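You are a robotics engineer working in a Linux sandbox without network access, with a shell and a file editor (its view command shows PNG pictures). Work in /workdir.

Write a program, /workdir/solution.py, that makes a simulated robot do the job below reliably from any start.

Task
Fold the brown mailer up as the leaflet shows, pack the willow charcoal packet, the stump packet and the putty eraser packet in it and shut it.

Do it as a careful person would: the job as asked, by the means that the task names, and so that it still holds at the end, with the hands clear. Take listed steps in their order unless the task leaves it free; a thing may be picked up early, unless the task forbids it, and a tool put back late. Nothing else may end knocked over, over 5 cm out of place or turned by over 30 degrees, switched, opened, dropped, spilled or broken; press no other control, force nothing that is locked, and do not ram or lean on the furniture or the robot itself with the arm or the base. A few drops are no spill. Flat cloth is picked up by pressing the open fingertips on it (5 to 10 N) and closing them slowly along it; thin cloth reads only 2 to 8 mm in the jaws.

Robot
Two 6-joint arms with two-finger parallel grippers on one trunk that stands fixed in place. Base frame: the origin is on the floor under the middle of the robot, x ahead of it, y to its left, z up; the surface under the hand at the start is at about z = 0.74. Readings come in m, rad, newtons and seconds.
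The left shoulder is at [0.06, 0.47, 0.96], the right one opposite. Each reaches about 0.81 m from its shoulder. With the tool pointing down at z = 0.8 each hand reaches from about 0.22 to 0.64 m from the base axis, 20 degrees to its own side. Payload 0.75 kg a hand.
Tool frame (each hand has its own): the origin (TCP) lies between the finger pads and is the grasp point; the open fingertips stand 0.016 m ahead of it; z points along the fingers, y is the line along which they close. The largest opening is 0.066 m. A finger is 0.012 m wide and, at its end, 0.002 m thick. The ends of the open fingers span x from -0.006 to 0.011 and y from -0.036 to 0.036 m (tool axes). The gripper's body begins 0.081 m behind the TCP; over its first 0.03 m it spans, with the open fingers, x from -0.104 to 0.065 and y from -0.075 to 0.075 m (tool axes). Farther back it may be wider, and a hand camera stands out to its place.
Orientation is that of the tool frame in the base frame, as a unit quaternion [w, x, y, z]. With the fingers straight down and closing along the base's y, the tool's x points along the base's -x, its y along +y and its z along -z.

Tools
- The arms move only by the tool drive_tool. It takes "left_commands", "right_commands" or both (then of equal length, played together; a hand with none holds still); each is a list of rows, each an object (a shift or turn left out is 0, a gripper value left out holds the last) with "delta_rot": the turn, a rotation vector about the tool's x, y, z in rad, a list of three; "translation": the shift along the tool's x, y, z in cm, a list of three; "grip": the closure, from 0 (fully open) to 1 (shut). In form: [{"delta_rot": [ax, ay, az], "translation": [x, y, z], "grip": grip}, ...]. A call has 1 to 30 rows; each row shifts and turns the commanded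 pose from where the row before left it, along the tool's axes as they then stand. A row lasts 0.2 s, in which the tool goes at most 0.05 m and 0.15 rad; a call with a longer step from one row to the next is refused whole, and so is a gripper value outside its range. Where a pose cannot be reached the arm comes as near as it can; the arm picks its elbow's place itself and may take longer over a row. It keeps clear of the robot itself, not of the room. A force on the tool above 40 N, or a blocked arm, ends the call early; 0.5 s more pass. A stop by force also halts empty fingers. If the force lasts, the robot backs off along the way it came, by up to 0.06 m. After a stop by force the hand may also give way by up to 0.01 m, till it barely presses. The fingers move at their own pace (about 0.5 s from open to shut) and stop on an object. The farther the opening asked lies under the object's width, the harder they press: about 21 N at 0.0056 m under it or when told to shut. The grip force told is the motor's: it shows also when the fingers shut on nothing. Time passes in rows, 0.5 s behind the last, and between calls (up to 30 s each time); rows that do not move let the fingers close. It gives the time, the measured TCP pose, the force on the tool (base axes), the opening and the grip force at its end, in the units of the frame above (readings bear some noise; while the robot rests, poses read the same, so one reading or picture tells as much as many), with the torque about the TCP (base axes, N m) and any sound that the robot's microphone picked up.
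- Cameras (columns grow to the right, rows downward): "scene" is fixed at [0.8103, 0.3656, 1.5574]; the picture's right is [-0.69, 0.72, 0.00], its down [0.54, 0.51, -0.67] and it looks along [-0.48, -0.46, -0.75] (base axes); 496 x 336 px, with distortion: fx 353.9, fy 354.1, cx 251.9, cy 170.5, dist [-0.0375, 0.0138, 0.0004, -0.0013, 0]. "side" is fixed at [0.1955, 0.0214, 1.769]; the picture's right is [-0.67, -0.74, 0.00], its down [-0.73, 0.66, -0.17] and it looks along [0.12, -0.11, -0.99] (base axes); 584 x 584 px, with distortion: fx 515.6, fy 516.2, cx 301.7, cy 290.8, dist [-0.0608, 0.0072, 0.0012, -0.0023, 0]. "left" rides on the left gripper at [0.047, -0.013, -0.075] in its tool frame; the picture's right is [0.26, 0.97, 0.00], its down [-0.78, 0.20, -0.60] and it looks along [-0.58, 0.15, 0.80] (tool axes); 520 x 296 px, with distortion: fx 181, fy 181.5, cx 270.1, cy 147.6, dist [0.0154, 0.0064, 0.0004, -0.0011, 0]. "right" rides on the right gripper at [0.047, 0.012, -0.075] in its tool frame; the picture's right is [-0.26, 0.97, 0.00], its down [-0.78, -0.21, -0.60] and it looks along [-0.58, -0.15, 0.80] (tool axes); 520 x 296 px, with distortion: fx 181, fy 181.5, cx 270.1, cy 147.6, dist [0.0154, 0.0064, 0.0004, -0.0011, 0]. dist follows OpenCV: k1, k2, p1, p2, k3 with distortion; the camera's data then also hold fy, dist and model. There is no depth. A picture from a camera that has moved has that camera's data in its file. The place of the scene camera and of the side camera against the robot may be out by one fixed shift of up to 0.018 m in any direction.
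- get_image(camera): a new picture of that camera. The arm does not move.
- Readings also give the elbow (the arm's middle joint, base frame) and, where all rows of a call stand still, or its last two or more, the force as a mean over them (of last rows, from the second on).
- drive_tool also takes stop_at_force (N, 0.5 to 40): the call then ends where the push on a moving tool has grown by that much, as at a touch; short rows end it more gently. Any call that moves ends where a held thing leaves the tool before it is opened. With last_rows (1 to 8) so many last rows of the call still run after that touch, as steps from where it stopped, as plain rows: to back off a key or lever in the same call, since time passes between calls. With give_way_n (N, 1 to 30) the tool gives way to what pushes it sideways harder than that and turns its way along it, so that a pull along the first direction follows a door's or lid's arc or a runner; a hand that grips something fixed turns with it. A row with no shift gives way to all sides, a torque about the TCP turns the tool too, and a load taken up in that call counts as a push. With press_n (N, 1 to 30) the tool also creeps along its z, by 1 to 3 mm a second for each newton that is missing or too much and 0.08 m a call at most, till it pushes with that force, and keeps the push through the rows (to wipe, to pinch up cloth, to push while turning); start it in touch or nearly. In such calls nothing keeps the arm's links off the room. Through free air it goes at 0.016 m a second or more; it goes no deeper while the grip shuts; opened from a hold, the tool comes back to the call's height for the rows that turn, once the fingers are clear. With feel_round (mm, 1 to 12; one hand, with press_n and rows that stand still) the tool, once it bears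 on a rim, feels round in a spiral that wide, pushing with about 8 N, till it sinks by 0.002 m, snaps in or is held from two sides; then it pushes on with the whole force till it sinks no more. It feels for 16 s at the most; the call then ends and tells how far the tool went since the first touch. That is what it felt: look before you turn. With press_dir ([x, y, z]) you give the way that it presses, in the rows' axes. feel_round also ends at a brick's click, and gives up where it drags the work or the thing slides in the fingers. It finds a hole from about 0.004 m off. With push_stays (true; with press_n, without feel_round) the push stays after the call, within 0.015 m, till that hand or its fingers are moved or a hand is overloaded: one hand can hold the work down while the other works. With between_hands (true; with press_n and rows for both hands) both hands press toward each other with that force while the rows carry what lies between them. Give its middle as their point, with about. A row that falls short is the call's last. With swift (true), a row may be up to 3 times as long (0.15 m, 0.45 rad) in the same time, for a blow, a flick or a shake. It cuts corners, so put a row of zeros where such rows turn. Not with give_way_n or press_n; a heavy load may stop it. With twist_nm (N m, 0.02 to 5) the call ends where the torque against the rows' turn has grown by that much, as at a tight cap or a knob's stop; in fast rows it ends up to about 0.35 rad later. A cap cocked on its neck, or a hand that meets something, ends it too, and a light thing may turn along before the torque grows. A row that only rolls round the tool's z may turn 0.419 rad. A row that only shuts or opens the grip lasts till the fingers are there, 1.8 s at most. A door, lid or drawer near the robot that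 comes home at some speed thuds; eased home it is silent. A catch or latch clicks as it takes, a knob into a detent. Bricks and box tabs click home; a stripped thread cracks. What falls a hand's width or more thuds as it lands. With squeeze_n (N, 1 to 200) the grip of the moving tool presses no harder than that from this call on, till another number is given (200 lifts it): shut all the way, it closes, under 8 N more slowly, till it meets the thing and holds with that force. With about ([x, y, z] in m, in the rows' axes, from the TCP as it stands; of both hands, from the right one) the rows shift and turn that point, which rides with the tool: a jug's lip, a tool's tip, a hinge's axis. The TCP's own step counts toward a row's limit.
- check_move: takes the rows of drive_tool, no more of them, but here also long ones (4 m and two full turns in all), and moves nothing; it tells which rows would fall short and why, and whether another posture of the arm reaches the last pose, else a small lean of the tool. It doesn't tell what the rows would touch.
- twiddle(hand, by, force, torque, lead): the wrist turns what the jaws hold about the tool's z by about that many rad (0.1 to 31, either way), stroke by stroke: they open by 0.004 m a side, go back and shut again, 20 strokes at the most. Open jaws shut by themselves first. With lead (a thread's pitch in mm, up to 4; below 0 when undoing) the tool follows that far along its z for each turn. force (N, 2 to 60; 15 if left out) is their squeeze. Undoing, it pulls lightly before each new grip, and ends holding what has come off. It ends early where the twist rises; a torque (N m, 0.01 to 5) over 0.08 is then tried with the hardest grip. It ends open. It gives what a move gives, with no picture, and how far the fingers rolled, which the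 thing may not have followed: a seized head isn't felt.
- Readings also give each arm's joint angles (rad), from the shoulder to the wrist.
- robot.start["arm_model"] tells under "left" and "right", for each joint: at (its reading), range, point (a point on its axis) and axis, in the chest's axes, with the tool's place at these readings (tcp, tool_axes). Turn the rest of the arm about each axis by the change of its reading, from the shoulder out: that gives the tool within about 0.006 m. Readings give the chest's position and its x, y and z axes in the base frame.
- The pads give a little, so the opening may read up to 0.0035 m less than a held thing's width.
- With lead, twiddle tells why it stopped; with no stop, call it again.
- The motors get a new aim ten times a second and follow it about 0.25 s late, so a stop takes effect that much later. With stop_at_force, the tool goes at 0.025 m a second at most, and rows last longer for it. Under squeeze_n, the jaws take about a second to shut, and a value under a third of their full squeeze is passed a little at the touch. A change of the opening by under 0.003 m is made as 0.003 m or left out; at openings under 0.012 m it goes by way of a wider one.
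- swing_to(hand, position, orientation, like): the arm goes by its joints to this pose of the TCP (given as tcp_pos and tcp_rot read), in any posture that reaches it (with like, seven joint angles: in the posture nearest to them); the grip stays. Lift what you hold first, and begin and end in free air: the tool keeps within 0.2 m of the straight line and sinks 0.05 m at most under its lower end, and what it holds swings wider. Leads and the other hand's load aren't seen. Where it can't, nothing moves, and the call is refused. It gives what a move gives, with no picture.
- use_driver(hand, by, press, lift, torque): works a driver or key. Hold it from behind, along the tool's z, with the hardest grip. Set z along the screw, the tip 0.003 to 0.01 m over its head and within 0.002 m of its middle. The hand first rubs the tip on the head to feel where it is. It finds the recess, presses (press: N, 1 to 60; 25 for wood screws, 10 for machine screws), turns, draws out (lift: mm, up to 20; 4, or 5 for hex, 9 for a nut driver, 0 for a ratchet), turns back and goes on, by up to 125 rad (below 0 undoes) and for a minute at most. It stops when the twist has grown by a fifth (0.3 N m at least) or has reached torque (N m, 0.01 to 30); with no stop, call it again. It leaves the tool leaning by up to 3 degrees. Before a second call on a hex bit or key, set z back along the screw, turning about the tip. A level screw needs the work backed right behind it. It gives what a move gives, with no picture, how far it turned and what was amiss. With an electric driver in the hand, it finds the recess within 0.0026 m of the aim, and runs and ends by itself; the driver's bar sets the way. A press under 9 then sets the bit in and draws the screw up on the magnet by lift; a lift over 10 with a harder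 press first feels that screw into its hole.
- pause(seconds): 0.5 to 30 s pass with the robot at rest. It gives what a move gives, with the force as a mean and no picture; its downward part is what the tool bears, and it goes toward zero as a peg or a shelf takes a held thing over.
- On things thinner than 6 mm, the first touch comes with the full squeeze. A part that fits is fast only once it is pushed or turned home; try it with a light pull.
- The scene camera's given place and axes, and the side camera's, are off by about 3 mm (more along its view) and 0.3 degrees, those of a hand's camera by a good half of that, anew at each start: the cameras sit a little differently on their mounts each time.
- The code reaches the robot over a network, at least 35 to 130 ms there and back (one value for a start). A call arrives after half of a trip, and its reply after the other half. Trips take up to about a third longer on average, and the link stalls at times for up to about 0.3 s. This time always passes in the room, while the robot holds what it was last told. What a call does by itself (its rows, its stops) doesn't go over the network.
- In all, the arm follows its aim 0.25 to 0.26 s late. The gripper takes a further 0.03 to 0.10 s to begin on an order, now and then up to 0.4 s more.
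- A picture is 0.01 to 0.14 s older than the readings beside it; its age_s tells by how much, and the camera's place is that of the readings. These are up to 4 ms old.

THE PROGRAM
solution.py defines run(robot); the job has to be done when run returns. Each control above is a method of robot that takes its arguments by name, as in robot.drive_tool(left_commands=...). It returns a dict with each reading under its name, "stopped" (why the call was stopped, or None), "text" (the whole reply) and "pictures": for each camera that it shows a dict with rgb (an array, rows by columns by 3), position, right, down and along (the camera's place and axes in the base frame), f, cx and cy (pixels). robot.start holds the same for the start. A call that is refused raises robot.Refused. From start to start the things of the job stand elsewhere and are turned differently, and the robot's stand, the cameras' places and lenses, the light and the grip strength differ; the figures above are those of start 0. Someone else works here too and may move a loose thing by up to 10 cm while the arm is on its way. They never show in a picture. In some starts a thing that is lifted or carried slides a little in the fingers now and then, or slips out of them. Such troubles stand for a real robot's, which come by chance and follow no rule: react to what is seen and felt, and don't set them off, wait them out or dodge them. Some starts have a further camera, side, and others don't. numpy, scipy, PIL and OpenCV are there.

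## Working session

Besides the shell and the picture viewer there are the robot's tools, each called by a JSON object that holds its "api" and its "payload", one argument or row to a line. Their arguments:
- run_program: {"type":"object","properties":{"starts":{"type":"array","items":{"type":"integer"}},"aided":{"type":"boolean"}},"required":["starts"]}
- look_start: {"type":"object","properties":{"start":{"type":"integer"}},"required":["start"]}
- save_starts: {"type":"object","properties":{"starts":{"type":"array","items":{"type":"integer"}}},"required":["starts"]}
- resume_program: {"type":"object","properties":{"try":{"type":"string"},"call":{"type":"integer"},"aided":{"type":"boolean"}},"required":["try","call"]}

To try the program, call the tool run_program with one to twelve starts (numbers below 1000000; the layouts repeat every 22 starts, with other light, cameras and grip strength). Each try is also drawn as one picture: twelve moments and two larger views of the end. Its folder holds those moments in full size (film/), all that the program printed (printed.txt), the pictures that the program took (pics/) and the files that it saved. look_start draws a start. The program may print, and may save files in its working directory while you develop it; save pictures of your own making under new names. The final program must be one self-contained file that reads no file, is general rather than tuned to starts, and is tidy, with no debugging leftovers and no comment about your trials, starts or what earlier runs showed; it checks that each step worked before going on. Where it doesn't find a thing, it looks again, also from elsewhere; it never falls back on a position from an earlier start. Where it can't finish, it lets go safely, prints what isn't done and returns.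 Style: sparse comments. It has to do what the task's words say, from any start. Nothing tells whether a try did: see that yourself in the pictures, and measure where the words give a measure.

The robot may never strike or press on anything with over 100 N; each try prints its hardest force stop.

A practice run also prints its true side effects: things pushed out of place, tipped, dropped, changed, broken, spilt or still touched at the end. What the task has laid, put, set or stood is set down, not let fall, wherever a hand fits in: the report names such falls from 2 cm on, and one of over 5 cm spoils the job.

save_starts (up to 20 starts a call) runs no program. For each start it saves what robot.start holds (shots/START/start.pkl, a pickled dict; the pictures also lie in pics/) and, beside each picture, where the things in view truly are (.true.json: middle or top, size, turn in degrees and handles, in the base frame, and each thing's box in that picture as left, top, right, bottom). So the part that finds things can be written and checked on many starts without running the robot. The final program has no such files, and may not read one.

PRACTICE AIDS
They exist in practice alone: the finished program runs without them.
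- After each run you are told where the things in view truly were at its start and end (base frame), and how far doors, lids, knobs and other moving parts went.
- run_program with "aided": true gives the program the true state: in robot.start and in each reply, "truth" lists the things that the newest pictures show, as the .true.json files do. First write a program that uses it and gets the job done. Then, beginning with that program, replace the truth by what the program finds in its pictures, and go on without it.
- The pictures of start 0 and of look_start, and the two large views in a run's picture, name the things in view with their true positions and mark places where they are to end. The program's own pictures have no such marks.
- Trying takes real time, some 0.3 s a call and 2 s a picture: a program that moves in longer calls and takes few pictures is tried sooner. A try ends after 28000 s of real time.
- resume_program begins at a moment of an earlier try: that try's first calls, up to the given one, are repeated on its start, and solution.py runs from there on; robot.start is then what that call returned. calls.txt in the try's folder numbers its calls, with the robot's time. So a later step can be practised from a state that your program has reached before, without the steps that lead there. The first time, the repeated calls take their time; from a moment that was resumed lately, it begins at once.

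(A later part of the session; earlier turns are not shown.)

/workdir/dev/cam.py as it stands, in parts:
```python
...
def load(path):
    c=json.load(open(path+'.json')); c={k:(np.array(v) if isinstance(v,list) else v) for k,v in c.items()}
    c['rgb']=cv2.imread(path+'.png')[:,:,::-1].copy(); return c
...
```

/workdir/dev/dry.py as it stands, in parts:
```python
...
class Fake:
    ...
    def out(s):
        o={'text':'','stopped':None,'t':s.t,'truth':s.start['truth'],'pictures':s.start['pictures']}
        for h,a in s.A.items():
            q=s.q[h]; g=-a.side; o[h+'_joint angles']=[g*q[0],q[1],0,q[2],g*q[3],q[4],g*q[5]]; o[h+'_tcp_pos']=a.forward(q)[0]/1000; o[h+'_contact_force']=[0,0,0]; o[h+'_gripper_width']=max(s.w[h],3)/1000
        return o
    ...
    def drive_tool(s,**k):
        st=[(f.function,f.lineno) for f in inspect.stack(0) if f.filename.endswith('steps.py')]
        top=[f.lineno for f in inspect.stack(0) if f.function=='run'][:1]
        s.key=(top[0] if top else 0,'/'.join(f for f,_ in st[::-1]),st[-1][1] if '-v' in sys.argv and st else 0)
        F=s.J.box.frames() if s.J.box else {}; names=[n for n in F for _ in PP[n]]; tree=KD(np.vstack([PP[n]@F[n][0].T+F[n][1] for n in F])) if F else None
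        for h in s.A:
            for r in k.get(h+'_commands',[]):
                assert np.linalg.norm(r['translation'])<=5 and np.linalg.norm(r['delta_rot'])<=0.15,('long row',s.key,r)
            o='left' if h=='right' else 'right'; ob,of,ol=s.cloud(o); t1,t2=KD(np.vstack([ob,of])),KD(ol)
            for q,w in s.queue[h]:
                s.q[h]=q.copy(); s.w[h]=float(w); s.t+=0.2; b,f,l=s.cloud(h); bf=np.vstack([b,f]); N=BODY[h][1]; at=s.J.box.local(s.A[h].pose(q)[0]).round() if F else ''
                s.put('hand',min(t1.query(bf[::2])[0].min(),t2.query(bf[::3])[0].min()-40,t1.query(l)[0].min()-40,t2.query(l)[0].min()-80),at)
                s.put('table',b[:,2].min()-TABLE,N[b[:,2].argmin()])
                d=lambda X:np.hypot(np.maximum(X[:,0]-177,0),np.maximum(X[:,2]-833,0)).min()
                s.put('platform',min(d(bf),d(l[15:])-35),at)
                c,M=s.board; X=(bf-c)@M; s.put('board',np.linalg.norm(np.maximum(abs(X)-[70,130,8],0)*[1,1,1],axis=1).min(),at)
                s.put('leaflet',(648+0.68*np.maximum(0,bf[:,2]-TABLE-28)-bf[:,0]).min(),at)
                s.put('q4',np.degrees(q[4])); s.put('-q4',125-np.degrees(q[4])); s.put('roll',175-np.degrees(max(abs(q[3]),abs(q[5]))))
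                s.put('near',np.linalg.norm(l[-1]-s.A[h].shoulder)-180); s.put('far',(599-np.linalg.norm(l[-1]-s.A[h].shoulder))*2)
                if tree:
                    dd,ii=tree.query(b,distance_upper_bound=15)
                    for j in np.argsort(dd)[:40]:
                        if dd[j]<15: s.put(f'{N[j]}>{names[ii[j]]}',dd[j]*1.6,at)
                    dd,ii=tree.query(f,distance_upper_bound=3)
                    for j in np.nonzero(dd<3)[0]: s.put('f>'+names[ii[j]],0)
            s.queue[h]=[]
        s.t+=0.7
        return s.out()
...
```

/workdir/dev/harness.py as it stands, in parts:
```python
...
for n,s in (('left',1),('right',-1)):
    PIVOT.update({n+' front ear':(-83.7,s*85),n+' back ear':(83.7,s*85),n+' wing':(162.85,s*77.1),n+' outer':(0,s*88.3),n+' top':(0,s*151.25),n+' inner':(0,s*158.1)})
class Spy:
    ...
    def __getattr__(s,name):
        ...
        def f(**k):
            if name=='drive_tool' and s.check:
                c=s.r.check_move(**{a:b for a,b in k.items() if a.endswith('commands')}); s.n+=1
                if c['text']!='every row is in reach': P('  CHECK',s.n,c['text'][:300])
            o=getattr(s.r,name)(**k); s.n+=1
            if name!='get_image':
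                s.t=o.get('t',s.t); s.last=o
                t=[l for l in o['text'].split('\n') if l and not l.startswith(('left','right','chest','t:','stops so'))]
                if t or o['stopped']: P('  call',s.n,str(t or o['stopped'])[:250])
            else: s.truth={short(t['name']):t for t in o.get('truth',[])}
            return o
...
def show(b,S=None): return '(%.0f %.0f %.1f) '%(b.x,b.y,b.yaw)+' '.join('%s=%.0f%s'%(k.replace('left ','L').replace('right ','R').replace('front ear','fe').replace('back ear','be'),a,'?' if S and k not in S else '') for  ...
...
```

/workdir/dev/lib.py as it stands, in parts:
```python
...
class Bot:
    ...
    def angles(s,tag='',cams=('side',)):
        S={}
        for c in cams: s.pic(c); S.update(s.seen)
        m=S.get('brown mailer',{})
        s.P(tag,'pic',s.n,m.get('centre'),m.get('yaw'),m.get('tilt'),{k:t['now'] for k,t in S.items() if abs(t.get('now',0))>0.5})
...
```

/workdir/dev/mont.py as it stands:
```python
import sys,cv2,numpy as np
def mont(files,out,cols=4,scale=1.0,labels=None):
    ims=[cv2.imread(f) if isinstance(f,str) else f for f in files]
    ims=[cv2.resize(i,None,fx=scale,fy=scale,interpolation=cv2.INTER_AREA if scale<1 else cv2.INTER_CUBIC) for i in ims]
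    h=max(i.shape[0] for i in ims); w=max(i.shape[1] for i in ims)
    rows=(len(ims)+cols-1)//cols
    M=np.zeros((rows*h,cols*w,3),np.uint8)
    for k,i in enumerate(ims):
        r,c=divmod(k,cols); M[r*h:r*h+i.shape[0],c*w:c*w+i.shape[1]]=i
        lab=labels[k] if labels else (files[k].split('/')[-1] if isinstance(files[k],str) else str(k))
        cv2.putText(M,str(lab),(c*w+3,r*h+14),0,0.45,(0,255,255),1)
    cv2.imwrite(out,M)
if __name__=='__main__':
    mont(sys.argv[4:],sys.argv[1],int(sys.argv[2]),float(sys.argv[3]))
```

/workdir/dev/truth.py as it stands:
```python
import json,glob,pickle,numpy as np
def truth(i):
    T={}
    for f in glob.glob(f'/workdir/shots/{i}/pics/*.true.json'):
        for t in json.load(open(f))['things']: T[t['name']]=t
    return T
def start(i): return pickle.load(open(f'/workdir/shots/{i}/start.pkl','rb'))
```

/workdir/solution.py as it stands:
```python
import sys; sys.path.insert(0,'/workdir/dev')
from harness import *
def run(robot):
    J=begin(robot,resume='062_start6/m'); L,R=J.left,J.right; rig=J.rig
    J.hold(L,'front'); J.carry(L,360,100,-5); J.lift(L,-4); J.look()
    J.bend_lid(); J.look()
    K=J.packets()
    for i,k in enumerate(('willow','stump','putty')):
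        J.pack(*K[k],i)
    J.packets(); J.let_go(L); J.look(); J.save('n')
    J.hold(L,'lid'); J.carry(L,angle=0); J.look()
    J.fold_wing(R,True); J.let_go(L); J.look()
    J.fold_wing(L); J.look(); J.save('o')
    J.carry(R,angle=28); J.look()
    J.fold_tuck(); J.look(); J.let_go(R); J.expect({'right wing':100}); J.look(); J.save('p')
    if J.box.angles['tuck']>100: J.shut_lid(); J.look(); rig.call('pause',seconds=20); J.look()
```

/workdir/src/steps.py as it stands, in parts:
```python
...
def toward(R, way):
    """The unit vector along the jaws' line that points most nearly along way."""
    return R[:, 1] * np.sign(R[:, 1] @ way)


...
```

```bash
cd /workdir && mkdir -p old && cp -r src dev/harness.py dev/dry.py old/
cat > src/core.py <<'E'
from functools import partial

import cv2
import numpy as np
from scipy.ndimage import gaussian_filter, map_coordinates
from scipy.optimize import least_squares
from scipy.spatial import cKDTree
from scipy.spatial.transform import Rotation

# Lengths are in mm, angles in degrees, except joint angles (rad).
TABLE = 740.0
UP = np.array([0.0, 0.0, 1.0])
OPEN = 66.0
FINGERTIP = np.array([4.0, 0.0, 16.0])
UPPER_ARM, ELBOW_SKEW, FOREARM, HAND = 305.85, 0.19595, 300.0, 199.7
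FLANGE = np.array([[0.0, 0, 1], [0, 1, 0], [-1, 0, 0]])


class Trouble(Exception):
    pass


def turn(vector):
    return Rotation.from_rotvec(vector).as_matrix()


def turn_of(matrix):
    return Rotation.from_matrix(matrix).as_rotvec()


def spin(axis, angle):
    c, s, i, j = np.cos(angle), np.sin(angle), (axis + 1) % 3, (axis + 2) % 3
    R = np.zeros(np.shape(angle) + (3, 3))
    R[..., axis, axis], R[..., i, i], R[..., j, j], R[..., j, i], R[..., i, j] = 1, c, c, s, -s
    return R


rx, ry, rz = (partial(spin, axis) for axis in range(3))


def cos(degrees):
    return np.cos(np.radians(degrees))


def sin(degrees):
    return np.sin(np.radians(degrees))


def wrap(degrees, period=360):
    return (degrees + period / 2) % period - period / 2


def length(vectors):
    return np.linalg.norm(vectors, axis=-1)


def grid(*axes):
    return np.stack(np.meshgrid(*axes, indexing="ij"), -1).reshape(-1, len(axes))


def block(*spans, step=25):
    return grid(*[np.linspace(a, b, 2 + int((b - a) / step)) for a, b in spans])


def lean(azimuth, tilt, roll=0, skew=0):
    """Fingers tilted from straight down toward azimuth, and by skew to its left; roll 0 has the camera below."""
    azimuth, tilt, roll, skew = np.radians([azimuth, tilt, roll, skew])
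    return rz(azimuth) @ ry(-tilt) @ rx(skew) @ np.diag([-1.0, 1, -1]) @ rz(roll)


def toward(R, way):
    """The unit vector along the jaws' line that points most nearly along way."""
    return R[:, 1] * np.sign(R[:, 1] @ way)


def fingers(opening):
    """Points on the two fingers, in the tool's axes from the point between the fingertips."""
    sections = ((0, -7, 7, 0, 2), (25, -14, 14, 2, 14), (50, -21, 20, 3, 28), (75, -28, 27, 5, 30))
    return [np.array([(x, s * (opening / 2 + y), -back) for back, x0, x1, y0, y1 in sections
                      for x in (x0, x1) for y in (y0, y1)]) for s in (1, -1)]


class Arm:
    """One arm, with its calibration. A pose is the point between the fingertips and the tool's orientation."""

    def __init__(self, robot, name):
        self.robot, self.name, self.other = robot, name, None
        self.side = s = 1 if name == "left" else -1
        self.shoulder = np.array([60.0, 470.0 * s, 960.0])
        self.body = [block((-39, 21), (-75, 75), (-130, -97)), block((-36, 28), (-36, 36), (-230, -130), step=40),
                     block((-114, -59), (-25, 25), (-165, -100)), block((26, 61), (-13 * s - 18, -13 * s + 18), (-118, -88))]
        self.offsets, self.shift, self.mount = np.zeros(6), np.zeros(3), np.zeros(6)
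        self.opening, self.holds, self.clicks = OPEN, None, 0
        self.heading, self.pressing = np.zeros(6), False
        self.read(robot.start)
        self.sync()

    def read(self, reply):
        j, s = reply[self.name + "_joint angles"], -self.side
        self.q = np.array([s * j[0], j[1], j[3], s * j[4], j[5], s * j[6]])
        self.rounding = 1000 * np.array(reply[self.name + "_tcp_pos"]) - self.forward(self.q)[0]
        self.width = 1000 * reply[self.name + "_gripper_width"]

    def call(self, control, **arguments):
        reply = getattr(self.robot, control)(**arguments)
        self.read(reply)
        self.other.read(reply)
        self.clicks += "click" in reply["text"]
        return reply

    def sync(self):
        self.q_aim, self.bias = self.q.copy(), np.zeros(6)
        self.q_sent = self.q + self.lag(self.q)

    def anchor(self):
        """After a move through free air: takes up what is left between the hand and its aim."""
        self.q_aim, self.bias = self.q.copy(), self.q_sent - self.q - self.lag(self.q)

    def links(self, q):
        """The elbow, the wrist and the tool's orientation."""
        q = np.asarray(q).T
        upper = rz(q[0]) @ ry(q[1])
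        fore = upper @ ry(q[2] - np.pi / 2)
        elbow = self.shoulder + upper @ ry(ELBOW_SKEW)[:, 2] * UPPER_ARM
        return elbow, elbow + fore[..., 0] * FOREARM, fore @ rx(q[3]) @ ry(q[4]) @ rx(q[5]) @ FLANGE

    def forward(self, q):
        _, wrist, R = self.links(q)
        return wrist + R[..., 2] * HAND, R

    def pose(self, q):
        p, R = self.forward(q + self.offsets)
        return p + self.shift + R @ FINGERTIP, R

    def now(self):
        p, R = self.pose(self.q)
        return p + self.rounding, R

    def aim(self):
        return self.pose(self.q_aim)

    def solve(self, p, R):
        """The joints for these poses, and how far they are inside the arm's limits."""
        w = p - self.shift - R @ (FINGERTIP + UP * HAND) - self.shoulder
        span = length(w)
        d = np.clip(span, 10, 605)
        q0 = np.arctan2(w[..., 1], w[..., 0])
        q1 = np.arccos(w[..., 2] / span) - ELBOW_SKEW - np.arccos((UPPER_ARM ** 2 + d * d - FOREARM ** 2) / (2 * UPPER_ARM * d))
        q2 = np.pi + ELBOW_SKEW - np.arccos((UPPER_ARM ** 2 + FOREARM ** 2 - d * d) / (2 * UPPER_ARM * FOREARM))
        M = ry(np.pi / 2 - q1 - q2) @ rz(-q0) @ R @ FLANGE.T
        q = np.stack([q0, q1, q2, np.arctan2(M[..., 1, 0], -M[..., 2, 0]), np.arccos(np.clip(M[..., 0, 0], -1, 1)),
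                      np.arctan2(M[..., 0, 1], M[..., 0, 2])], -1) - self.offsets
        a = np.degrees(np.moveaxis(q, -1, 0))
        return q, np.min([599 - span, (span - 160) / 2, 3 * (69.3 - a[1]), 174 - abs(a[3]), a[4] - 7, 125 - a[4], 174 - abs(a[5])], 0)

    def joints(self, p, R):
        q, slack = self.solve(p, R)
        if slack < 0:
            raise Trouble(f"the {self.name} arm cannot reach {np.round(p)}")
        return q

    def lag(self, q):
        """What friction and sag take from each joint, by the way it last went."""
        elbow, wrist = UPPER_ARM * np.sin(q[1] + ELBOW_SKEW) / 1000, FOREARM * np.sin(q[1] + q[2]) / 1000
        rising = np.array([2, 0.5 - 31 * elbow, 11 - 52 * wrist, 4.5, 2.6, 1])
        falling = np.array([-2, -14.5 - 93 * elbow, 3 - 80 * wrist, -4.5, -7.3, -1])
        return (rising + falling + self.heading * (rising - falling)) / 2000

    def row(self, q, opening):
        self.heading = np.clip(self.heading + (q - self.q_aim) / 0.001, -1, 1)
        if self.pressing:
            self.heading[1] = 1
        p0, R0 = self.forward(self.q_sent)
        self.q_aim, self.q_sent = q, q + self.lag(q) + self.bias
        p, R = self.forward(self.q_sent)
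        row = {"translation": (R0.T @ (p - p0) / 10).tolist(), "delta_rot": turn_of(R0.T @ R).tolist()}
        if opening != self.opening:
            self.opening = opening
            row["grip"] = float(np.clip(1 - opening / OPEN, 0, 1))
        return row

    def drive(self, joints, opening=None, **options):
        openings = np.broadcast_to(self.opening if opening is None else opening, len(joints))
        for i in range(0, len(joints), 30):
            rows = [self.row(q, w) for q, w in zip(joints[i:i + 30], openings[i:])]
            reply = self.call("drive_tool", **{self.name + "_commands": rows}, **options)
            (p, R), (p_aim, R_aim) = self.now(), self.aim()
            if reply["stopped"] or length(p - p_aim) > 25 or length(turn_of(R.T @ R_aim)) > 0.15:
                self.sync()
                raise Trouble(f"the {self.name} arm was held up: {reply['stopped']}")

    def play(self, poses, opening=None, **options):
        """One row for each pose."""
        joints = [self.joints(*pose) for pose in poses]
        if np.abs(np.diff([self.q_aim] + joints, axis=0)).max() > 0.7:
            raise Trouble(f"the {self.name} wrist would have to flip")
        self.drive(joints, opening, **options)

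    def move(self, *way, step=25.0, opening=None, **options):
        """Straight lines through the poses of way, at step mm a row."""
        (p0, R0), poses = self.aim(), []
        for p, R in way:
            twist = turn_of(R0.T @ R)
            n = int(max(1, np.ceil(length(p - p0) / step - 1e-3), np.ceil(length(twist) / 0.11)))
            poses += [(p0 + (p - p0) * k / n, R0 @ turn(twist * k / n)) for k in range(1, n + 1)]
            p0, R0 = p, R
        self.play(poses, opening, **options)

    def arc(self, way):
        """The rows that lead through the poses of way by the joints."""
        q0, joints = self.q_aim, []
        for pose in way:
            q = self.joints(*pose)
            p, R = self.forward(np.linspace(q0, q, 21))
            pace = max(length(np.diff(p, axis=0)).max() / 36, length(turn_of(np.swapaxes(R[:-1], 1, 2) @ R[1:])).max() / 0.125)
            joints += list(np.linspace(q0, q, 1 + int(np.ceil(max(20 * pace, np.abs(q - q0).max() / 0.25, 1))))[1:])
            q0 = q
        return np.array(joints)

    def jaws(self, opening, squeeze=200, rows=3):
        self.drive([self.q_aim] * rows, opening, squeeze_n=squeeze)

    def settle(self, within=1.0):
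        """Takes out what friction has left between the hand and its aim."""
        p_aim = self.aim()[0]
        for _ in range(3):
            p, R = self.now()
            if length(p - p_aim) < within:
                break
            self.anchor()
            self.drive([self.joints(p_aim - self.rounding, R)] * 2)

    def wait(self, seconds):
        for _ in range(int(np.ceil(seconds / 30))):
            self.call("pause", seconds=seconds / np.ceil(seconds / 30))
E
cat > src/model.py <<'E'
from core import *

# The blank, flat: u runs from the front wall to the lid, v to the left. Each panel has its
# parent, a point on its crease, the way in which it leaves that crease, and its outline.
CARD = 2.8


def both_halves(half):
    return half + [(u, -v) for u, v in half[::-1]]


def side_panels(name, s):
    ear = [(55, 85), (55, 133), (96, 133), (110.5, 110), (111, 85)]
    wing = [(118, 77.1), (118, 82), (125, 98), (137, 113), (150, 125), (162, 131.7), (187.7, 131.7), (207.5, 77.1)]
    return {f"{name} {panel}": (parent, (0, s * outline[0][1]), (0, s), [(u, s * v) for u, v in outline])
            for panel, parent, outline in (
                ("front ear", "front", [(-u, v) for u, v in ear]),
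                ("back ear", "back", ear),
                ("wing", "lid", wing),
                ("outer", "base", [(-53, 88.3), (-53, 151.25), (53, 151.25), (53, 88.3)]),
                ("top", name + " outer", [(-51, 151.25), (-51, 158.1), (51, 158.1), (51, 151.25)]),
                ("inner", name + " top", [(-49, 158.1), (-46.5, 220), (46.5, 220), (49, 158.1)]))}


PANELS = {
    "base": (None, (0, 0), (1, 0), both_halves([(-51.5, 88.3), (51.5, 88.3)])),
    "front": ("base", (-51.5, 0), (-1, 0), both_halves([(-115, 85), (-51.5, 85)])),
    "back": ("base", (51.5, 0), (1, 0), both_halves([(51.5, 85), (114.5, 85)])),
    "lid": ("back", (114.5, 0), (1, 0), both_halves([(114.5, 77.1), (214.3, 77.1)])),
    "tuck": ("lid", (214.3, 0), (1, 0), both_halves([(214.3, 72.3), (252, 72.3), (262, 69.6), (269, 62.3), (272, 52)])),
    **side_panels("left", 1), **side_panels("right", -1),
}
CORNER = np.array([118, 226])


def chart_blank():
    """Which panel covers each mm of the blank; and points along all edges, with panel and outward normal."""
    chart, edges = np.full((394, 453), -1, np.int32), []
    for i, (_, _, _, outline) in enumerate(PANELS.values()):
        outline = np.array(outline, np.float32)
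        cv2.fillPoly(chart, [np.int32(np.round(outline + CORNER)[:, ::-1])], i)
        sense = np.sign(cv2.contourArea(outline, True))
        for a, b in zip(outline, np.roll(outline, -1, 0)):
            n, along = int(length(b - a) / 5), (b - a) / length(b - a)
            edges += [(i, *(a + (b - a) * (k + 0.5) / n), 0, sense * along[1], -sense * along[0], 0) for k in range(n)]
    edges = np.array(edges)
    return chart, edges[:, 0].astype(int), edges[:, 1:4], edges[:, 4:]


CHART, EDGE_PANEL, EDGE_POINT, EDGE_NORMAL = chart_blank()


def apply(R, vectors):
    return (R @ vectors[..., None])[..., 0]


class Mailer:
    """Where the blank's base lies and how far each crease is folded."""

    def __init__(self, x, y, yaw, angles=None):
        self.x, self.y, self.yaw = self.place = np.array([x, y, yaw], float)
        self.angles = dict.fromkeys(PANELS, 0.0) if angles is None else dict(angles)
        self.axes = rz(np.radians(yaw))

    def folded(self, angles):
        return Mailer(*self.place, {**self.angles, **angles})

    def moved(self, place):
        return Mailer(*place, self.angles)

    def at(self, u, v, z=0.0):
        return np.array([self.x, self.y, TABLE]) + self.axes @ [u, v, z]

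    def local(self, p):
        return (p - self.at(0, 0)) @ self.axes

    def lean(self, azimuth, tilt, roll=0, skew=0, side=1):
        return self.axes @ lean(side * azimuth, tilt, side * roll, side * skew)

    def frame(self, panel, known=None):
        """(R, t): the panel's point (u, v) of the flat blank, h over its middle plane, is at R (u, v, h) + t."""
        parent, pivot, out, _ = PANELS[panel]
        if parent is None:
            return self.axes, self.at(0, 0, CARD / 2)
        R, t = known[parent] if known else self.frame(parent)
        angle, pivot = np.radians(self.angles[panel]), np.array([*pivot, 0.0])
        fold = ry(-angle * out[0]) if out[0] else rx(angle * out[1])
        return R @ fold, t + R @ (pivot - fold @ pivot)

    def frames(self):
        known = {}
        for panel in PANELS:
            known[panel] = self.frame(panel, known)
        return [np.array(part) for part in zip(*known.values())]

    def on(self, panel, u, v, h=0.0):
        R, t = self.frame(panel)
        return R @ [u, v, h] + t

    def edges(self):
        R, t = self.frames()
        return apply(R[EDGE_PANEL], EDGE_POINT) + t[EDGE_PANEL]

    def surface(self, step):
        cells = grid(*[np.arange(step // 2, n, step) for n in CHART.shape])
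        panel = CHART[tuple(cells.T)]
        (R, t), cells, panel = self.frames(), cells[panel >= 0], panel[panel >= 0]
        return apply(R[panel][..., :2], cells - CORNER) + t[panel]

    def hit(self, origin, rays):
        """The panel that each ray meets first (-1 for none), and how far along."""
        R, t = self.frames()
        start, way = (origin - t)[:, None] @ R, rays @ R
        depth = -start[..., 2] / np.where(way[..., 2] == 0, 1e-9, way[..., 2])
        cell = np.clip(start[..., :2] + depth[..., None] * way[..., :2] + CORNER + 0.5, 0, np.array(CHART.shape) - 1).astype(int)
        depth[(CHART[cell[..., 0], cell[..., 1]] != np.arange(len(R))[:, None]) | (depth <= 0)] = 1e6
        return np.where(depth.min(0) < 1e6, depth.argmin(0), -1), depth.min(0)


def spring_back(fold):
    """The angle at which a crease stays after a fold."""
    return max(0.0, 0.535 * (fold - 10.5))
E
ls runs/003_start0/pics runs/004_start3/pics runs/004_start6/pics | tr '\n' ' '; cat dev/cal1.py; cat runs/004_start6/solution.py | head -40; grep -h "heard" runs/0*/log.txt | sort | uniq | cut -c1-200 | head
```

```text
runs/003_start0/pics: 000_left.json 000_left.png 000_right.json 000_right.png 000_scene.json 000_scene.png 000_side.json 000_side.png 007_side.json 007_side.png 008_scene.json 008_scene.png 010_right.json 010_right.png 012_right.json 012_right.png 014_right.json 014_right.png 017_right.json 017_right.png 019_right.json 019_right.png 021_right.json 021_right.png 023_right.json 023_right.png 026_right.json 026_right.png 029_left.json 029_left.png 032_left.json 032_left.png 034_left.json 034_left.png 036_left.json 036_left.png 039_left.json 039_left.png 041_left.json 041_left.png 043_left.json 043_left.png 044_scene.json 044_scene.png  runs/004_start3/pics: 000_left.json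 000_left.png 000_right.json 000_right.png 000_scene.json 000_scene.png 000_side.json 000_side.png 006_left.json 006_left.png 010_left.json 010_left.png 013_left.json 013_left.png 017_left.json 017_left.png 020_left.json 020_left.png 024_left.json 024_left.png 027_left.json 027_left.png 031_left.json 031_left.png 035_left.json 035_left.png 038_left.json 038_left.png 042_left.json 042_left.png 045_left.json 045_left.png 049_left.json 049_left.png 053_left.json 053_left.png 056_left.json 056_left.png 060_left.json 060_left.png 064_left.json 064_left.png 068_left.json 068_left.png 071_left.json 071_left.png 075_left.json 075_left.png 078_left.json 078_left.png 082_left.json 082_left.png 087_right.json 087_right.png 090_right.json 090_right.png 094_right.json 094_right.png 097_right.json 097_right.png 101_right.json 101_right.png 104_right.json 104_right.png 108_right.json 108_right.png 111_right.json 111_right.png 115_right.json 115_right.png 118_right.json 118_right.png 122_right.json 122_right.png 125_right.json 125_right.png 128_right.json 128_right.png 132_right.json 132_right.png 136_right.json 136_right.png 139_right.json 139_right.png 142_right.json 142_right.png 146_right.json 146_right.png 149_right.json 149_right.png 152_right.json 152_right.png 156_right.json 156_right.png 159_right.json 159_right.png 163_left.json 163_left.png 166_right.json 166_right.png 168_right.json 168_right.png  runs/004_start6/pics: 000_left.json 000_left.png 000_right.json 000_right.png 000_scene.json 000_scene.png 000_side.json 000_side.png 006_left.json 006_left.png 010_left.json 010_left.png 013_left.json 013_left.png 017_left.json 017_left.png 020_left.json 020_left.png 024_left.json 024_left.png 027_left.json 027_left.png 031_left.json 031_left.png 035_left.json 035_left.png 038_left.json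 038_left.png 042_left.json 042_left.png 045_left.json 045_left.png 049_left.json 049_left.png 052_left.json 052_left.png 056_left.json 056_left.png 059_left.json 059_left.png 063_left.json 063_left.png 066_left.json 066_left.png 070_left.json 070_left.png 073_left.json 073_left.png 077_left.json 077_left.png 080_left.json 080_left.png 085_right.json 085_right.png 089_right.json 089_right.png 092_right.json 092_right.png 096_right.json 096_right.png 099_right.json 099_right.png 103_right.json 103_right.png 106_right.json 106_right.png 110_right.json 110_right.png 114_right.json 114_right.png 117_right.json 117_right.png 121_right.json 121_right.png 124_right.json 124_right.png 128_right.json 128_right.png 131_right.json 131_right.png 134_right.json 134_right.png 138_right.json 138_right.png 141_right.json 141_right.png 145_right.json 145_right.png 148_right.json 148_right.png 151_right.json 151_right.png 155_right.json 155_right.png 158_right.json 158_right.png 161_left.json 161_left.png 165_right.json 165_right.png 167_right.json 167_right.png import sys,glob,pickle; sys.path.insert(0,'dev')
from blank import *; from kin import *
np.set_printoptions(precision=1,suppress=True,linewidth=180)
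out={}
for run in ('004_start6','004_start3'):
    T,log=pickle.load(open(f'runs/{run}/log.pkl','rb'))
    ctr=np.array(T['brown mailer']['centre'][:2]); d=np.array(T['brown mailer back wall']['axis']); yaw=np.degrees(np.arctan2(d[0],-d[1]))
    for h,p,R,o,c in log:
        q=six(h,o[h+'_joint angles']); pr,Rr=fk(h,q)
        Rc,pc,n,e=fitcam(c,ctr,yaw)
        dR=Rc@camR(c).T; tip=pr+Rr[:,2]*0.016
        out.setdefault((run,h),[]).append(dict(q=q,qc=ik(h,p,R),Rc=Rc,pc=pc,R0=camR(c),p0=c['position'],n=n,e=e,F=o[h+'_contact_force']))
        if run.endswith('6'): print(h[0],n,round(e,2),q,'rot',np.degrees(Rot.from_matrix(dR).as_rotvec()),'tool',Rr.T@np.degrees(Rot.from_matrix(dR).as_rotvec()),'tip',(pc+dR@(tip-c['position'])-tip)*1000)
pickle.dump(out,open('dev/cal1.pkl','wb'))
import sys; sys.path.insert(0,'/workdir/dev')
import numpy as np, pickle, time
from kin import *
def run(robot):
    r=robot.start; T={t['name']:t for t in r['truth']}; c=np.array(T['brown mailer']['centre'])
    rng=np.random.default_rng(1); log=[]
    def swing(h,p,R):
        q=Rot.from_matrix(R).as_quat(); j=ik(h,p,R); s=SG[h]
        o=robot.swing_to(hand=h,position=[float(x) for x in p],orientation=[float(q[3]),*map(float,q[:3])],like=[float(x) for x in (s*j[0],j[1],0,j[2],s*j[3],j[4],s*j[5])])
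        return o
    park={'left':(np.array([0.36,0.5,1.0]),lean(0,0)),'right':(np.array([0.36,-0.5,1.0]),lean(0,0))}
    for h in park: swing(h,*park[h])
    for h in ('left','right'):
        n=0
        while n<22:
            az0=np.degrees(np.arctan2(*(c-SH[h])[1::-1]))
            R=lean(az0+rng.uniform(-60,60),rng.uniform(0,50),rng.uniform(-120,120))
            al=R@np.array([-0.58,0,0.8]); 
            if al[2]>-0.55: continue
            cam=c+[0.06,0,0]+rng.uniform(-.03,.03,3)*[1,1,0]-(al*0.8+R[:,2]*0.2)*rng.uniform(0.22,0.3)
            p=cam-R@np.array([0.047,0,-0.075]); j=ik(h,p,R)
            if j is None or j[4]<0.3 or j[4]>2 or abs(j[5])>2.8 or p[2]<0.86 or p[0]<0.27 or p[0]>0.52: continue
            t=time.time()
            try: o=swing(h,p,R)
            except robot.Refused as e: print('refused',e); continue
            t1=time.time(); o2=robot.pause(seconds=0.5); im=robot.get_image(camera=h); n+=1
            print(h,np.round(j,2),np.round((np.array(o2[h+'_tcp_pos'])-p)*1000,1),o['t'],round(t1-t,2),round(time.time()-t1,2))
            log.append((h,p,R,o2,im['pictures'][h]))
        swing(h,*park[h])
    # leaflet
    for y in (0.07,-0.02):
        for x,z in ((0.60,0.93),):
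            h='left'; p=np.array([x,y+0.1,z]); R=lean(-20,25,0)
            if ik(h,p,R) is not None: swing(h,p,R); robot.get_image(camera=h)
    swing('left',*park['left'])
    for y in (-0.2,-0.13):
        h='right'; p=np.array([0.6,y,0.93]); R=lean(20,25,0)
        if ik(h,p,R) is not None: swing(h,p,R); robot.get_image(camera=h)
    pickle.dump((T,log),open('log.pkl','wb'))
  call 310 ['heard: click']
  call 468 ['heard: click']
```

```bash
cd /workdir && cat > src/see.py <<'E'
from model import *


def sample(image, pixels, outside=0.0):
    return map_coordinates(image, [pixels[..., 1], pixels[..., 0]], order=1, cval=outside)


class View:
    """A wrist camera's picture, without distortion and with both hands marked."""

    def __init__(self, arm, picture):
        self.arm, self.q = arm, arm.q.copy()
        self.focal = np.array([picture["f"], picture.get("fy", picture["f"])], float)
        self.centre = np.array([picture["cx"], picture["cy"]], float)
        K = np.array([[self.focal[0], 0, self.centre[0]], [0, self.focal[1], self.centre[1]], [0, 0, 1]])
        rgb = np.asarray(picture["rgb"], np.float32)
        rgb = cv2.undistort(rgb, K, np.array(picture.get("dist", np.zeros(5)), float))
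        self.colour = np.log(gaussian_filter(rgb, (0.7, 0.7, 0)) + 10)
        self.warmth, self.light = self.colour[..., 0] - self.colour[..., 2], self.colour.mean(2)
        p, R = arm.forward(self.q)
        axes = Rotation.from_matrix(np.array([picture["right"], picture["down"], picture["along"]]).T).as_matrix()
        self.mount = (1000 * np.array(picture["position"]) - p) @ R, R.T @ axes
        self.free = self.clear_of_hands()
        neutral = np.percentile(self.warmth[self.free > 0], 25)
        self.card = np.clip((self.warmth - neutral - 0.19) / 0.07, -1, 1) * self.free

    def camera(self, nudge=np.zeros(6)):
        arm = self.arm
        p, R = arm.forward(self.q + arm.offsets)
        R_camera = R @ self.mount[1] @ turn(np.radians(arm.mount[3:] + nudge[3:]))
        return p + arm.shift + R @ (self.mount[0] + arm.mount[:3]) + nudge[:3], R_camera

    def project(self, points, camera=None):
        p, R = camera or self.camera()
        x = (points - p) @ R
        return x[..., :2] / np.maximum(x[..., 2:], 1) * self.focal + self.centre

    def rays(self, pixels, camera):
        return np.c_[(pixels - self.centre) / self.focal, np.ones(len(pixels))] @ camera[1].T

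    def clear_of_hands(self):
        free = np.zeros(self.light.shape, np.uint8)
        free[4:-4, 4:-4] = 1
        camera, other = self.camera(), self.arm.other
        for arm, parts in ((self.arm, fingers(self.arm.width)), (other, fingers(other.width) + other.body)):
            p, R = arm.now()
            for part in parts:
                points = part @ R.T + p
                points = points[(points - camera[0]) @ camera[1][:, 2] > 12]
                if len(points) > 2:
                    cv2.fillConvexPoly(free, cv2.convexHull(np.int32(self.project(points, camera))), 0)
        return cv2.erode(free, np.ones((7, 7))).astype(np.float32)


def search(views, maps, points, weights, places):
    """The place (x, y, yaw) at which a pattern of points best agrees with the maps, and its score."""
    scores = np.zeros(len(places))
    for i in range(0, len(places), 2000):
        some = places[i:i + 2000]
        world = points @ rz(-np.radians(some[:, 2])) + np.c_[some[:, :2], np.full(len(some), TABLE)][:, None]
        for view, image in zip(views, maps):
            pixels = np.clip(view.project(world) + 0.5, 0, np.array(image.shape[::-1]) - 1).astype(int)
            scores[i:i + 2000] += image[pixels[..., 1], pixels[..., 0]] @ weights
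    return places[scores.argmax()], scores.max()


def around(place, reach, step, turn_reach, turn_step):
    shifts = np.arange(-reach, reach + step / 2, step)
    return place + grid(shifts, shifts, np.arange(-turn_reach, turn_reach + turn_step / 2, turn_step))


def find_box(views, box, reach, turn_reach):
    points, maps = box.local(box.surface(18)), [view.card for view in views]
    place = search(views, maps, points, np.ones(len(points)), around(box.place, reach, 14, turn_reach, 6))[0]
    return box.moved(search(views, maps, points, np.ones(len(points)), around(place, 12, 4, 6, 2))[0])


class Outline:
    """The mailer's edges that a view should show."""

    def __init__(self, view, box, camera):
        self.view = view
        R, t = box.frames()
        faces, R = R[:, :, 2], R[EDGE_PANEL]
        points, outward, face = apply(R, EDGE_POINT) + t[EDGE_PANEL], apply(R, EDGE_NORMAL), R[:, :, 2]
        pixels = view.project(points, camera)
        along = view.project(points + np.cross(face, outward), camera) - pixels
        normals = along[:, ::-1] * [1, -1] / np.maximum(length(along), 1e-6)[:, None]

        def across(way):
            return np.sign(((view.project(points + way, camera) - pixels) * normals).sum(1))[:, None]

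        normals = normals * across(outward)
        inside = box.hit(camera[0], view.rays(pixels - 2 * normals, camera))[0]
        beyond, depth = box.hit(camera[0], view.rays(pixels + 3 * normals, camera))
        flush = (abs((faces[beyond] * face).sum(1)) > cos(25)) & (abs(depth - (points - camera[0]) @ camera[1][:, 2]) < 10)
        shown = (inside == EDGE_PANEL) & ((beyond < 0) | ~flush) & (sample(view.free, pixels) > 0.99)
        self.panel, self.local = EDGE_PANEL[shown], (EDGE_POINT + across(face) * UP * CARD / 2)[shown]
        self.normals, self.outer, self.span = normals[shown], beyond[shown] < 0, length(along[shown])
        self.pixels = view.project(self.points(box), camera)

    def points(self, box):
        R, t = box.frames()
        return apply(R[self.panel], self.local) + t[self.panel]

    def match(self, reach):
        """For each edge point, how far along its normal the picture has an edge, and how clear that is (0 to 1)."""
        steps = np.arange(-reach - 1.5, reach + 1.6, 0.5)
        line = self.pixels[:, None] + steps[:, None] * self.normals[:, None]
        warmth, light, free = (sample(image, line) for image in (self.view.warmth, self.view.light, self.view.free))
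        contrast = np.where(self.outer[:, None], (warmth[:, :-4] - warmth[:, 4:]) / 0.16, abs(light[:, :-4] - light[:, 4:]) / 0.25)
        contrast *= free[:, :-4] * free[:, 4:] > 0.99
        steps, i = steps[2:-2], np.arange(len(line))
        peaks = (contrast[:, 1:-1] >= contrast[:, :-2]) & (contrast[:, 1:-1] > contrast[:, 2:])
        k = 1 + (peaks * np.minimum(contrast[:, 1:-1], 1.5) * np.exp(-0.5 * (steps[1:-1] / reach) ** 2)).argmax(1)
        before, at, after = contrast[i, k - 1], contrast[i, k], contrast[i, k + 1]
        fine = np.clip((after - before) / (4 * at - 2 * before - 2 * after + 1e-9), -0.5, 0.5)
        return steps[k] + fine / 2, peaks[i, k - 1] * np.clip(2 * at - 0.6, 0, 1)


def fit(views, box, spread, place=(8, 8, 4), nudge=(0.4, 0.08), reaches=(12, 8, 5, 3, 2.5)):
    """Fits the mailer to the edges in the views. The numbers tell how far off the angles, the place and each camera may be."""
    names = list(spread)
    sigma = np.r_[place, list(spread.values()), np.tile(np.repeat(nudge, 3), len(views))]
    x, n = np.zeros(len(sigma)), 3 + len(names)

    def state(x):
        angles = {name: box.angles[name] + change for name, change in zip(names, x[3:])}
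        return box.moved(box.place + x[:3]).folded(angles), [v.camera(d) for v, d in zip(views, x[n:].reshape(-1, 6))]

    def drawn(x):
        model, cameras = state(x)
        return np.concatenate([(o.view.project(o.points(model), c) * o.normals).sum(1) for o, c in zip(outlines, cameras)])

    for reach in reaches:
        model, cameras = state(x)
        outlines = [Outline(view, model, camera) for view, camera in zip(views, cameras)]
        matches = [outline.match(reach) for outline in outlines]
        offsets, clear = np.concatenate(matches, axis=1)
        trust = clear * np.concatenate([np.where(o.outer, 1, 0.4) * np.minimum(o.span / 0.6, 1) for o in outlines])
        here = drawn(x)
        J = np.array([(drawn(x + step) - here) / 0.05 for step in 0.05 * np.eye(len(x))]).T
        change = np.zeros(len(x))
        for scale in (reach / 2, reach / 3, reach / 4, reach / 4):
            weights = trust / (1 + ((J @ change - offsets) / scale) ** 2) / max(1, reach / 3) ** 2
            H = J.T @ (J * weights[:, None]) + np.diag(sigma ** -2.0)
            change = np.linalg.solve(H, J.T @ (weights * offsets) - x / sigma ** 2)
        x = x + change
    good = (abs(J @ change - offsets) < 1.2) & (clear > 0)
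    outer = np.concatenate([o.outer for o in outlines])
    for outline, (offsets, clear) in zip(outlines, matches):
        outline.seen, outline.clear = outline.pixels + offsets[:, None] * outline.normals, clear
    model = state(x)[0]
    model.agreement = good[outer].sum() / (outer.sum() + 20)
    model.doubt = dict(zip(names, np.sqrt(np.diag(np.linalg.inv(H)))[3:]))
    return model, outlines


def calibrate(arms, outlines, box):
    """Fits joint offsets, shoulder shifts, camera mounts and the place of the flat blank to all its outlines so far."""
    sigma = np.r_[np.radians([1.5, 1, 1, 4, 4, 4]), 10, 10, 4, 1.6, 1.6, 1.6, 0.16, 0.16, 0.16]
    points = [box.local(outline.points(box)) for outline in outlines]

    def errors(x):
        for arm, values in zip(arms, x[3:].reshape(2, -1) * sigma):
            arm.offsets, arm.shift, arm.mount = np.split(values, [6, 9])
        model = box.moved(x[:3])
        return [((o.view.project(p @ model.axes.T + model.at(0, 0)) - o.seen) * o.normals).sum(1)[o.clear > 0.5]
                for o, p in zip(outlines, points)]

    def cost(x):
        e = np.concatenate(errors(x))
        return np.r_[e / (1 + (e / 0.7) ** 2) ** 0.25, x[3:]]

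    x = np.concatenate([box.place] + [np.r_[arm.offsets, arm.shift, arm.mount] / sigma for arm in arms])
    x = least_squares(cost, x, method="lm", max_nfev=12 * len(x)).x
    return box.moved(x[:3]), max(np.median(abs(e)) for e in errors(x))
E
cat > dev/vis.py <<'E'
import sys; sys.path[:0]=['/workdir/src','/workdir/dev']
from see import *
def picture(view,s=2):
    im=np.clip(np.exp(view.colour)-10,0,255).astype(np.uint8)[:,:,::-1].copy(); im=cv2.resize(im,None,fx=s,fy=s,interpolation=cv2.INTER_CUBIC)
    c,_=cv2.findContours(cv2.resize(view.free,None,fx=s,fy=s,interpolation=cv2.INTER_NEAREST).astype(np.uint8),cv2.RETR_LIST,cv2.CHAIN_APPROX_SIMPLE); cv2.drawContours(im,c,-1,(255,0,255),1); return im
def dots(im,px,col,s=2,r=1):
    for p in px: cv2.circle(im,tuple(np.int32(np.clip((p+0.5)*s-0.5,-1e4,1e4)*8)),r*8,col,-1,cv2.LINE_AA,3)
def draw(view,box,s=2,outline=None):
    im=picture(view,s); o=outline or Outline(view,box,view.camera()); dots(im,o.pixels[o.outer],(0,255,0),s); dots(im,o.pixels[~o.outer],(255,255,0),s); return im
class Bot:
    def __init__(s,start): s.start=start
def arms(start):
    b=Bot(start); L,R=Arm(b,'left'),Arm(b,'right'); L.other,R.other=R,L; return L,R
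E
cat > /tmp/t1.py <<'E'
import sys,pickle,time; sys.path[:0]=['/workdir/src','/workdir/dev']
from vis import *
import mont
np.set_printoptions(precision=2,suppress=True,linewidth=200)
for run in ('004_start6','004_start3'):
    T,log=pickle.load(open(f'/workdir/runs/{run}/log.pkl','rb'))
    L,R=arms(log[0][3]); A={'left':L,'right':R}; box=Mailer(380,150,0); outs=[]; ims=[]
    print(T['brown mailer']['centre'],T['brown mailer']['yaw'])
    for k,(h,p,Rr,o,c) in enumerate(log[:6]+log[22:28]+log[6:22]+log[28:]):
        t=time.time(); L.read(o); R.read(o); v=View(A[h],c)
        if k<12:
            b=find_box([v],box,*((150,48) if k==0 else (56,12))); t1=time.time()-t
            b,(ol,)=fit([v],b,{},place=(.01,.01,.01),nudge=(30,6),reaches=(16,12,8,5,3,2.5)); outs.append(ol); t2=time.time()-t
            box,e=calibrate((L,R),outs,box if k else b)
            print(k,h,'agree %.2f n %d e %.2f'%(b.agreement,len(ol.pixels),e),box.place,np.degrees(A[h].offsets),A[h].shift,A[h].mount,'t %.1f %.1f %.1f'%(t1,t2,time.time()-t)); ims.append(draw(v,box,1))
        else:
            b,_=fit([v],box,{}); print((b.place-box.place).round(1),end=' ')
    print()
    mont.mont(ims,f'/workdir/v/{run}.png',3)
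E
python3 /tmp/t1.py
```

```text
[0.311, 0.045, 0.741] -90.0
0 left agree 0.47 n 128 e 0.45 [312.3   81.61  -6.98] [ 0.    0.14  0.04  1.06 -1.68  0.06] [ 0.    0.   -0.61] [ 0.02  0.    0.09 -0.   -0.   -0.  ] t 0.3 0.3 0.4
1 left agree 0.82 n 127 e 0.22 [323.04  48.62  -2.47] [ 0.    0.1  -0.51 -0.15 -2.96 -0.44] [ 0.    0.   -2.47] [-0.98  0.27  0.48 -0.01  0.01  0.01] t 0.0 0.1 0.2
2 left agree 0.88 n 195 e 0.27 [325.06  43.43  -0.01] [ 0.    0.26 -0.27  0.18 -3.56 -2.75] [0.   0.   0.24] [ 0.84 -1.06  0.24 -0.01  0.04  0.03] t 0.0 0.1 0.2
3 left agree 0.80 n 109 e 0.30 [325.24  43.3    0.2 ] [ 0.    0.42 -0.26  0.21 -3.69 -2.93] [0.01 0.   1.19] [ 1.07 -1.1   0.03 -0.06  0.02  0.02] t 0.0 0.1 0.2
4 left agree 0.86 n 162 e 0.31 [325.28  43.14   0.05] [ 0.    0.47 -0.43  0.14 -3.57 -2.79] [0.01 0.   1.67] [ 1.07 -1.15  0.73 -0.01  0.02  0.02] t 0.0 0.1 0.2
5 left agree 0.86 n 169 e 0.30 [325.57  43.38  -0.31] [ 0.    0.56 -0.62  0.13 -3.46 -2.43] [0.01 0.   1.16] [ 1.19 -0.86  0.33 -0.03  0.05  0.04] t 0.0 0.1 0.2
6 right agree 0.81 n 116 e 0.30 [320.43  37.17  -0.92] [ 0.35  0.1   0.04 -5.27  1.19 -0.8 ] [0.66 3.45 0.04] [-0.06  0.07 -0.01 -0.   -0.01 -0.01] t 0.0 0.1 0.4
7 right agree 0.79 n 120 e 0.30 [315.68  37.71  -1.53] [ 0.8   0.18 -0.31 -5.13  1.47  0.19] [ 1.03  0.3  -0.84] [ 0.74  0.83  0.06 -0.07 -0.02 -0.02] t 0.0 0.1 0.3
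8 right agree 0.85 n 177 e 0.30 [319.76  38.29  -1.  ] [ 0.39  0.93 -0.63 -5.05  0.98 -0.82] [0.78 2.   3.8 ] [ 1.1  -0.19 -0.81 -0.2  -0.02 -0.01] t 0.0 0.1 0.3
9 right agree 0.76 n 121 e 0.30 [319.81  37.98  -0.97] [ 0.3   0.67 -0.39 -4.96  1.   -0.96] [0.93 2.43 2.22] [ 1.09 -0.09 -1.21 -0.18 -0.05 -0.04] t 0.0 0.1 0.3
10 right agree 0.86 n 188 e 0.31 [319.08  37.65  -1.04] [ 0.28  0.23 -0.06 -4.9   1.07 -0.91] [ 1.17  2.46 -0.46] [ 1.34  0.48 -1.25 -0.21 -0.09 -0.07] t 0.0 0.1 0.4
11 right agree 0.89 n 200 e 0.31 [319.27  37.49  -1.  ] [ 0.24  0.15 -0.01 -4.88  1.1  -0.99] [ 1.2   2.75 -1.36] [ 1.33  0.44 -1.51 -0.22 -0.1  -0.09] t 0.0 0.1 0.4
[0.6 1.2 0. ] [-0.3 -0.7  0.2] [0.1 1.1 0.1] [-0.3  1.4  0. ] [0.8 0.6 0.1] [0.5 1.5 0.2] [-0.5 -0.6  0.1] [ 0.1 -1.1  0. ] [-0.9  0.7 -0.1] [-0.7 -0.5  0.2] [ 0.2  0.  -0.1] [ 0.3  1.  -0. ] [0.4 0.2 0.1] [0.4 0.7 0.1] [0.3 1.2 0.1] [0.6 0.1 0.1] [ 0.3  0.2 -0.1] [ 0.1  0.2 -0. ] [-0.7 -0.3  0.1] [ 0.3  0.9 -0.1] [-0.3  0.2 -0.1] [ 0.4 -0.6  0.1] [ 0.2 -0.3  0. ] [ 0.1 -0.4  0.1] [-0.  -0.3  0.1] [ 0.2 -0.2  0.1] [ 0.7  1.2 -0. ] [-0.1 -0.4  0. ] [0.2 0.1 0.1] [0.1 0.  0.1] [-0.4 -0.4  0. ] [-0.2 -0.2 -0. ] 
[0.35, 0.108, 0.741] -90.0
0 left agree 0.81 n 137 e 0.17 [340.9  108.2   -0.28] [0.   0.31 0.25 1.94 2.43 0.7 ] [ 0.    0.   -0.43] [ 0.01 -0.    0.07 -0.    0.    0.  ] t 0.2 0.3 0.3
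1 left agree 0.79 n 126 e 0.22 [340.15 110.69   1.16] [ 0.   -0.23  0.33  1.39  3.17 -0.5 ] [ 0.    0.   -1.53] [ 0.14  0.65  0.26 -0.05  0.07  0.05] t 0.0 0.1 0.2
2 left agree 0.85 n 169 e 0.23 [339.26 111.72   0.32] [ 0.   -0.34  0.51  1.32  3.06  0.38] [ 0.    0.   -1.27] [-0.22  1.28  0.57 -0.08  0.07  0.04] t 0.0 0.1 0.2
3 left agree 0.88 n 198 e 0.32 [339.48 111.03   0.31] [ 0.   -0.17  0.37  1.24  3.02  0.34] [ 0.01  0.   -0.13] [-0.23  1.1   0.87 -0.06  0.08  0.05] t 0.0 0.1 0.2
4 left agree 0.79 n 120 e 0.33 [340.28 110.35   0.22] [0.   0.04 0.16 1.22 3.01 0.48] [0.01 0.   1.05] [-0.36  1.59  1.69 -0.06  0.05  0.02] t 0.0 0.1 0.2
5 left agree 0.82 n 153 e 0.34 [340.25 110.45   0.21] [0.   0.06 0.17 1.22 3.   0.47] [0.01 0.   1.36] [-0.42  1.59  1.77 -0.04  0.05  0.02] t 0.0 0.1 0.2
6 right agree 0.83 n 136 e 0.34 [343.22 109.99   0.54] [ 0.02 -0.09 -0.02 -0.75  1.45  2.9 ] [-0.94  2.04  0.38] [-0.05  0.05 -0.05  0.   -0.01  0.  ] t 0.0 0.1 0.3
7 right agree 0.84 n 172 e 0.34 [343.   109.95   0.43] [ 0.31 -0.16  0.3  -0.94  1.2   3.31] [-1.4   1.54  1.33] [-0.34 -1.54 -0.37 -0.05  0.    0.02] t 0.0 0.1 0.3
8 right agree 0.82 n 131 e 0.34 [343.22 109.99   0.46] [ 0.28  0.1   0.11 -0.86  1.15  3.18] [-1.43  1.64  2.21] [ 0.19 -1.62 -0.98 -0.07 -0.05 -0.02] t 0.0 0.1 0.2
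9 right agree 0.84 n 164 e 0.34 [343.17 109.6    0.47] [ 0.23 -0.14  0.29 -0.83  1.27  3.12] [-1.31  2.09  0.22] [ 0.38 -1.52 -1.26 -0.16 -0.05 -0.01] t 0.0 0.1 0.4
10 right agree 0.88 n 194 e 0.34 [343.33 109.91   0.47] [ 0.28  0.03  0.07 -0.87  1.31  3.19] [-1.45  1.8   0.45] [ 0.26 -1.66 -1.33 -0.18 -0.02  0.01] t 0.0 0.1 0.4
11 right agree 0.82 n 138 e 0.34 [343.37 109.86   0.48] [ 0.27  0.03  0.07 -0.86  1.3   3.17] [-1.44  1.88  0.41] [ 0.31 -1.66 -1.57 -0.16 -0.03  0.  ] t 0.0 0.1 0.4
[ 0.4 -0.2 -0. ] [ 0.5 -0.1  0.1] [ 0.3 -0.5  0.2] [0.8 0.3 0.2] [0.8 0.4 0.1] [ 1.1 -0.1  0.2] [ 0.8 -0.1  0.3] [ 0.4 -0.6  0.1] [ 0.6 -1.2 -0.1] [-0.9  0.7 -0.1] [1.1 0.2 0. ] [-0.1 -0.9  0.2] [ 1.4 -0.5  0. ] [ 0.9  0.4 -0. ] [ 0.5 -0.4  0.1] [ 0.3 -0.5  0.1] [ 0.1  0.2 -0.1] [ 0.3  0.6 -0.2] [ 0.7  0.6 -0.2] [ 0.4  0.5 -0.1] [ 0.2  0.4 -0.1] [-0.   0.1  0.1] [0.2 0.  0. ] [ 0.1  0.5 -0.2] [0.3 0.1 0.1] [0.3 0.  0.1] [-0.  -0.2  0.1] [ 0.1 -0.   0. ] [0.2 0.7 0.1] [ 0.3 -0.4  0. ] [-0.8  0.1  0. ] [ 0.   0.4 -0.1] 
```

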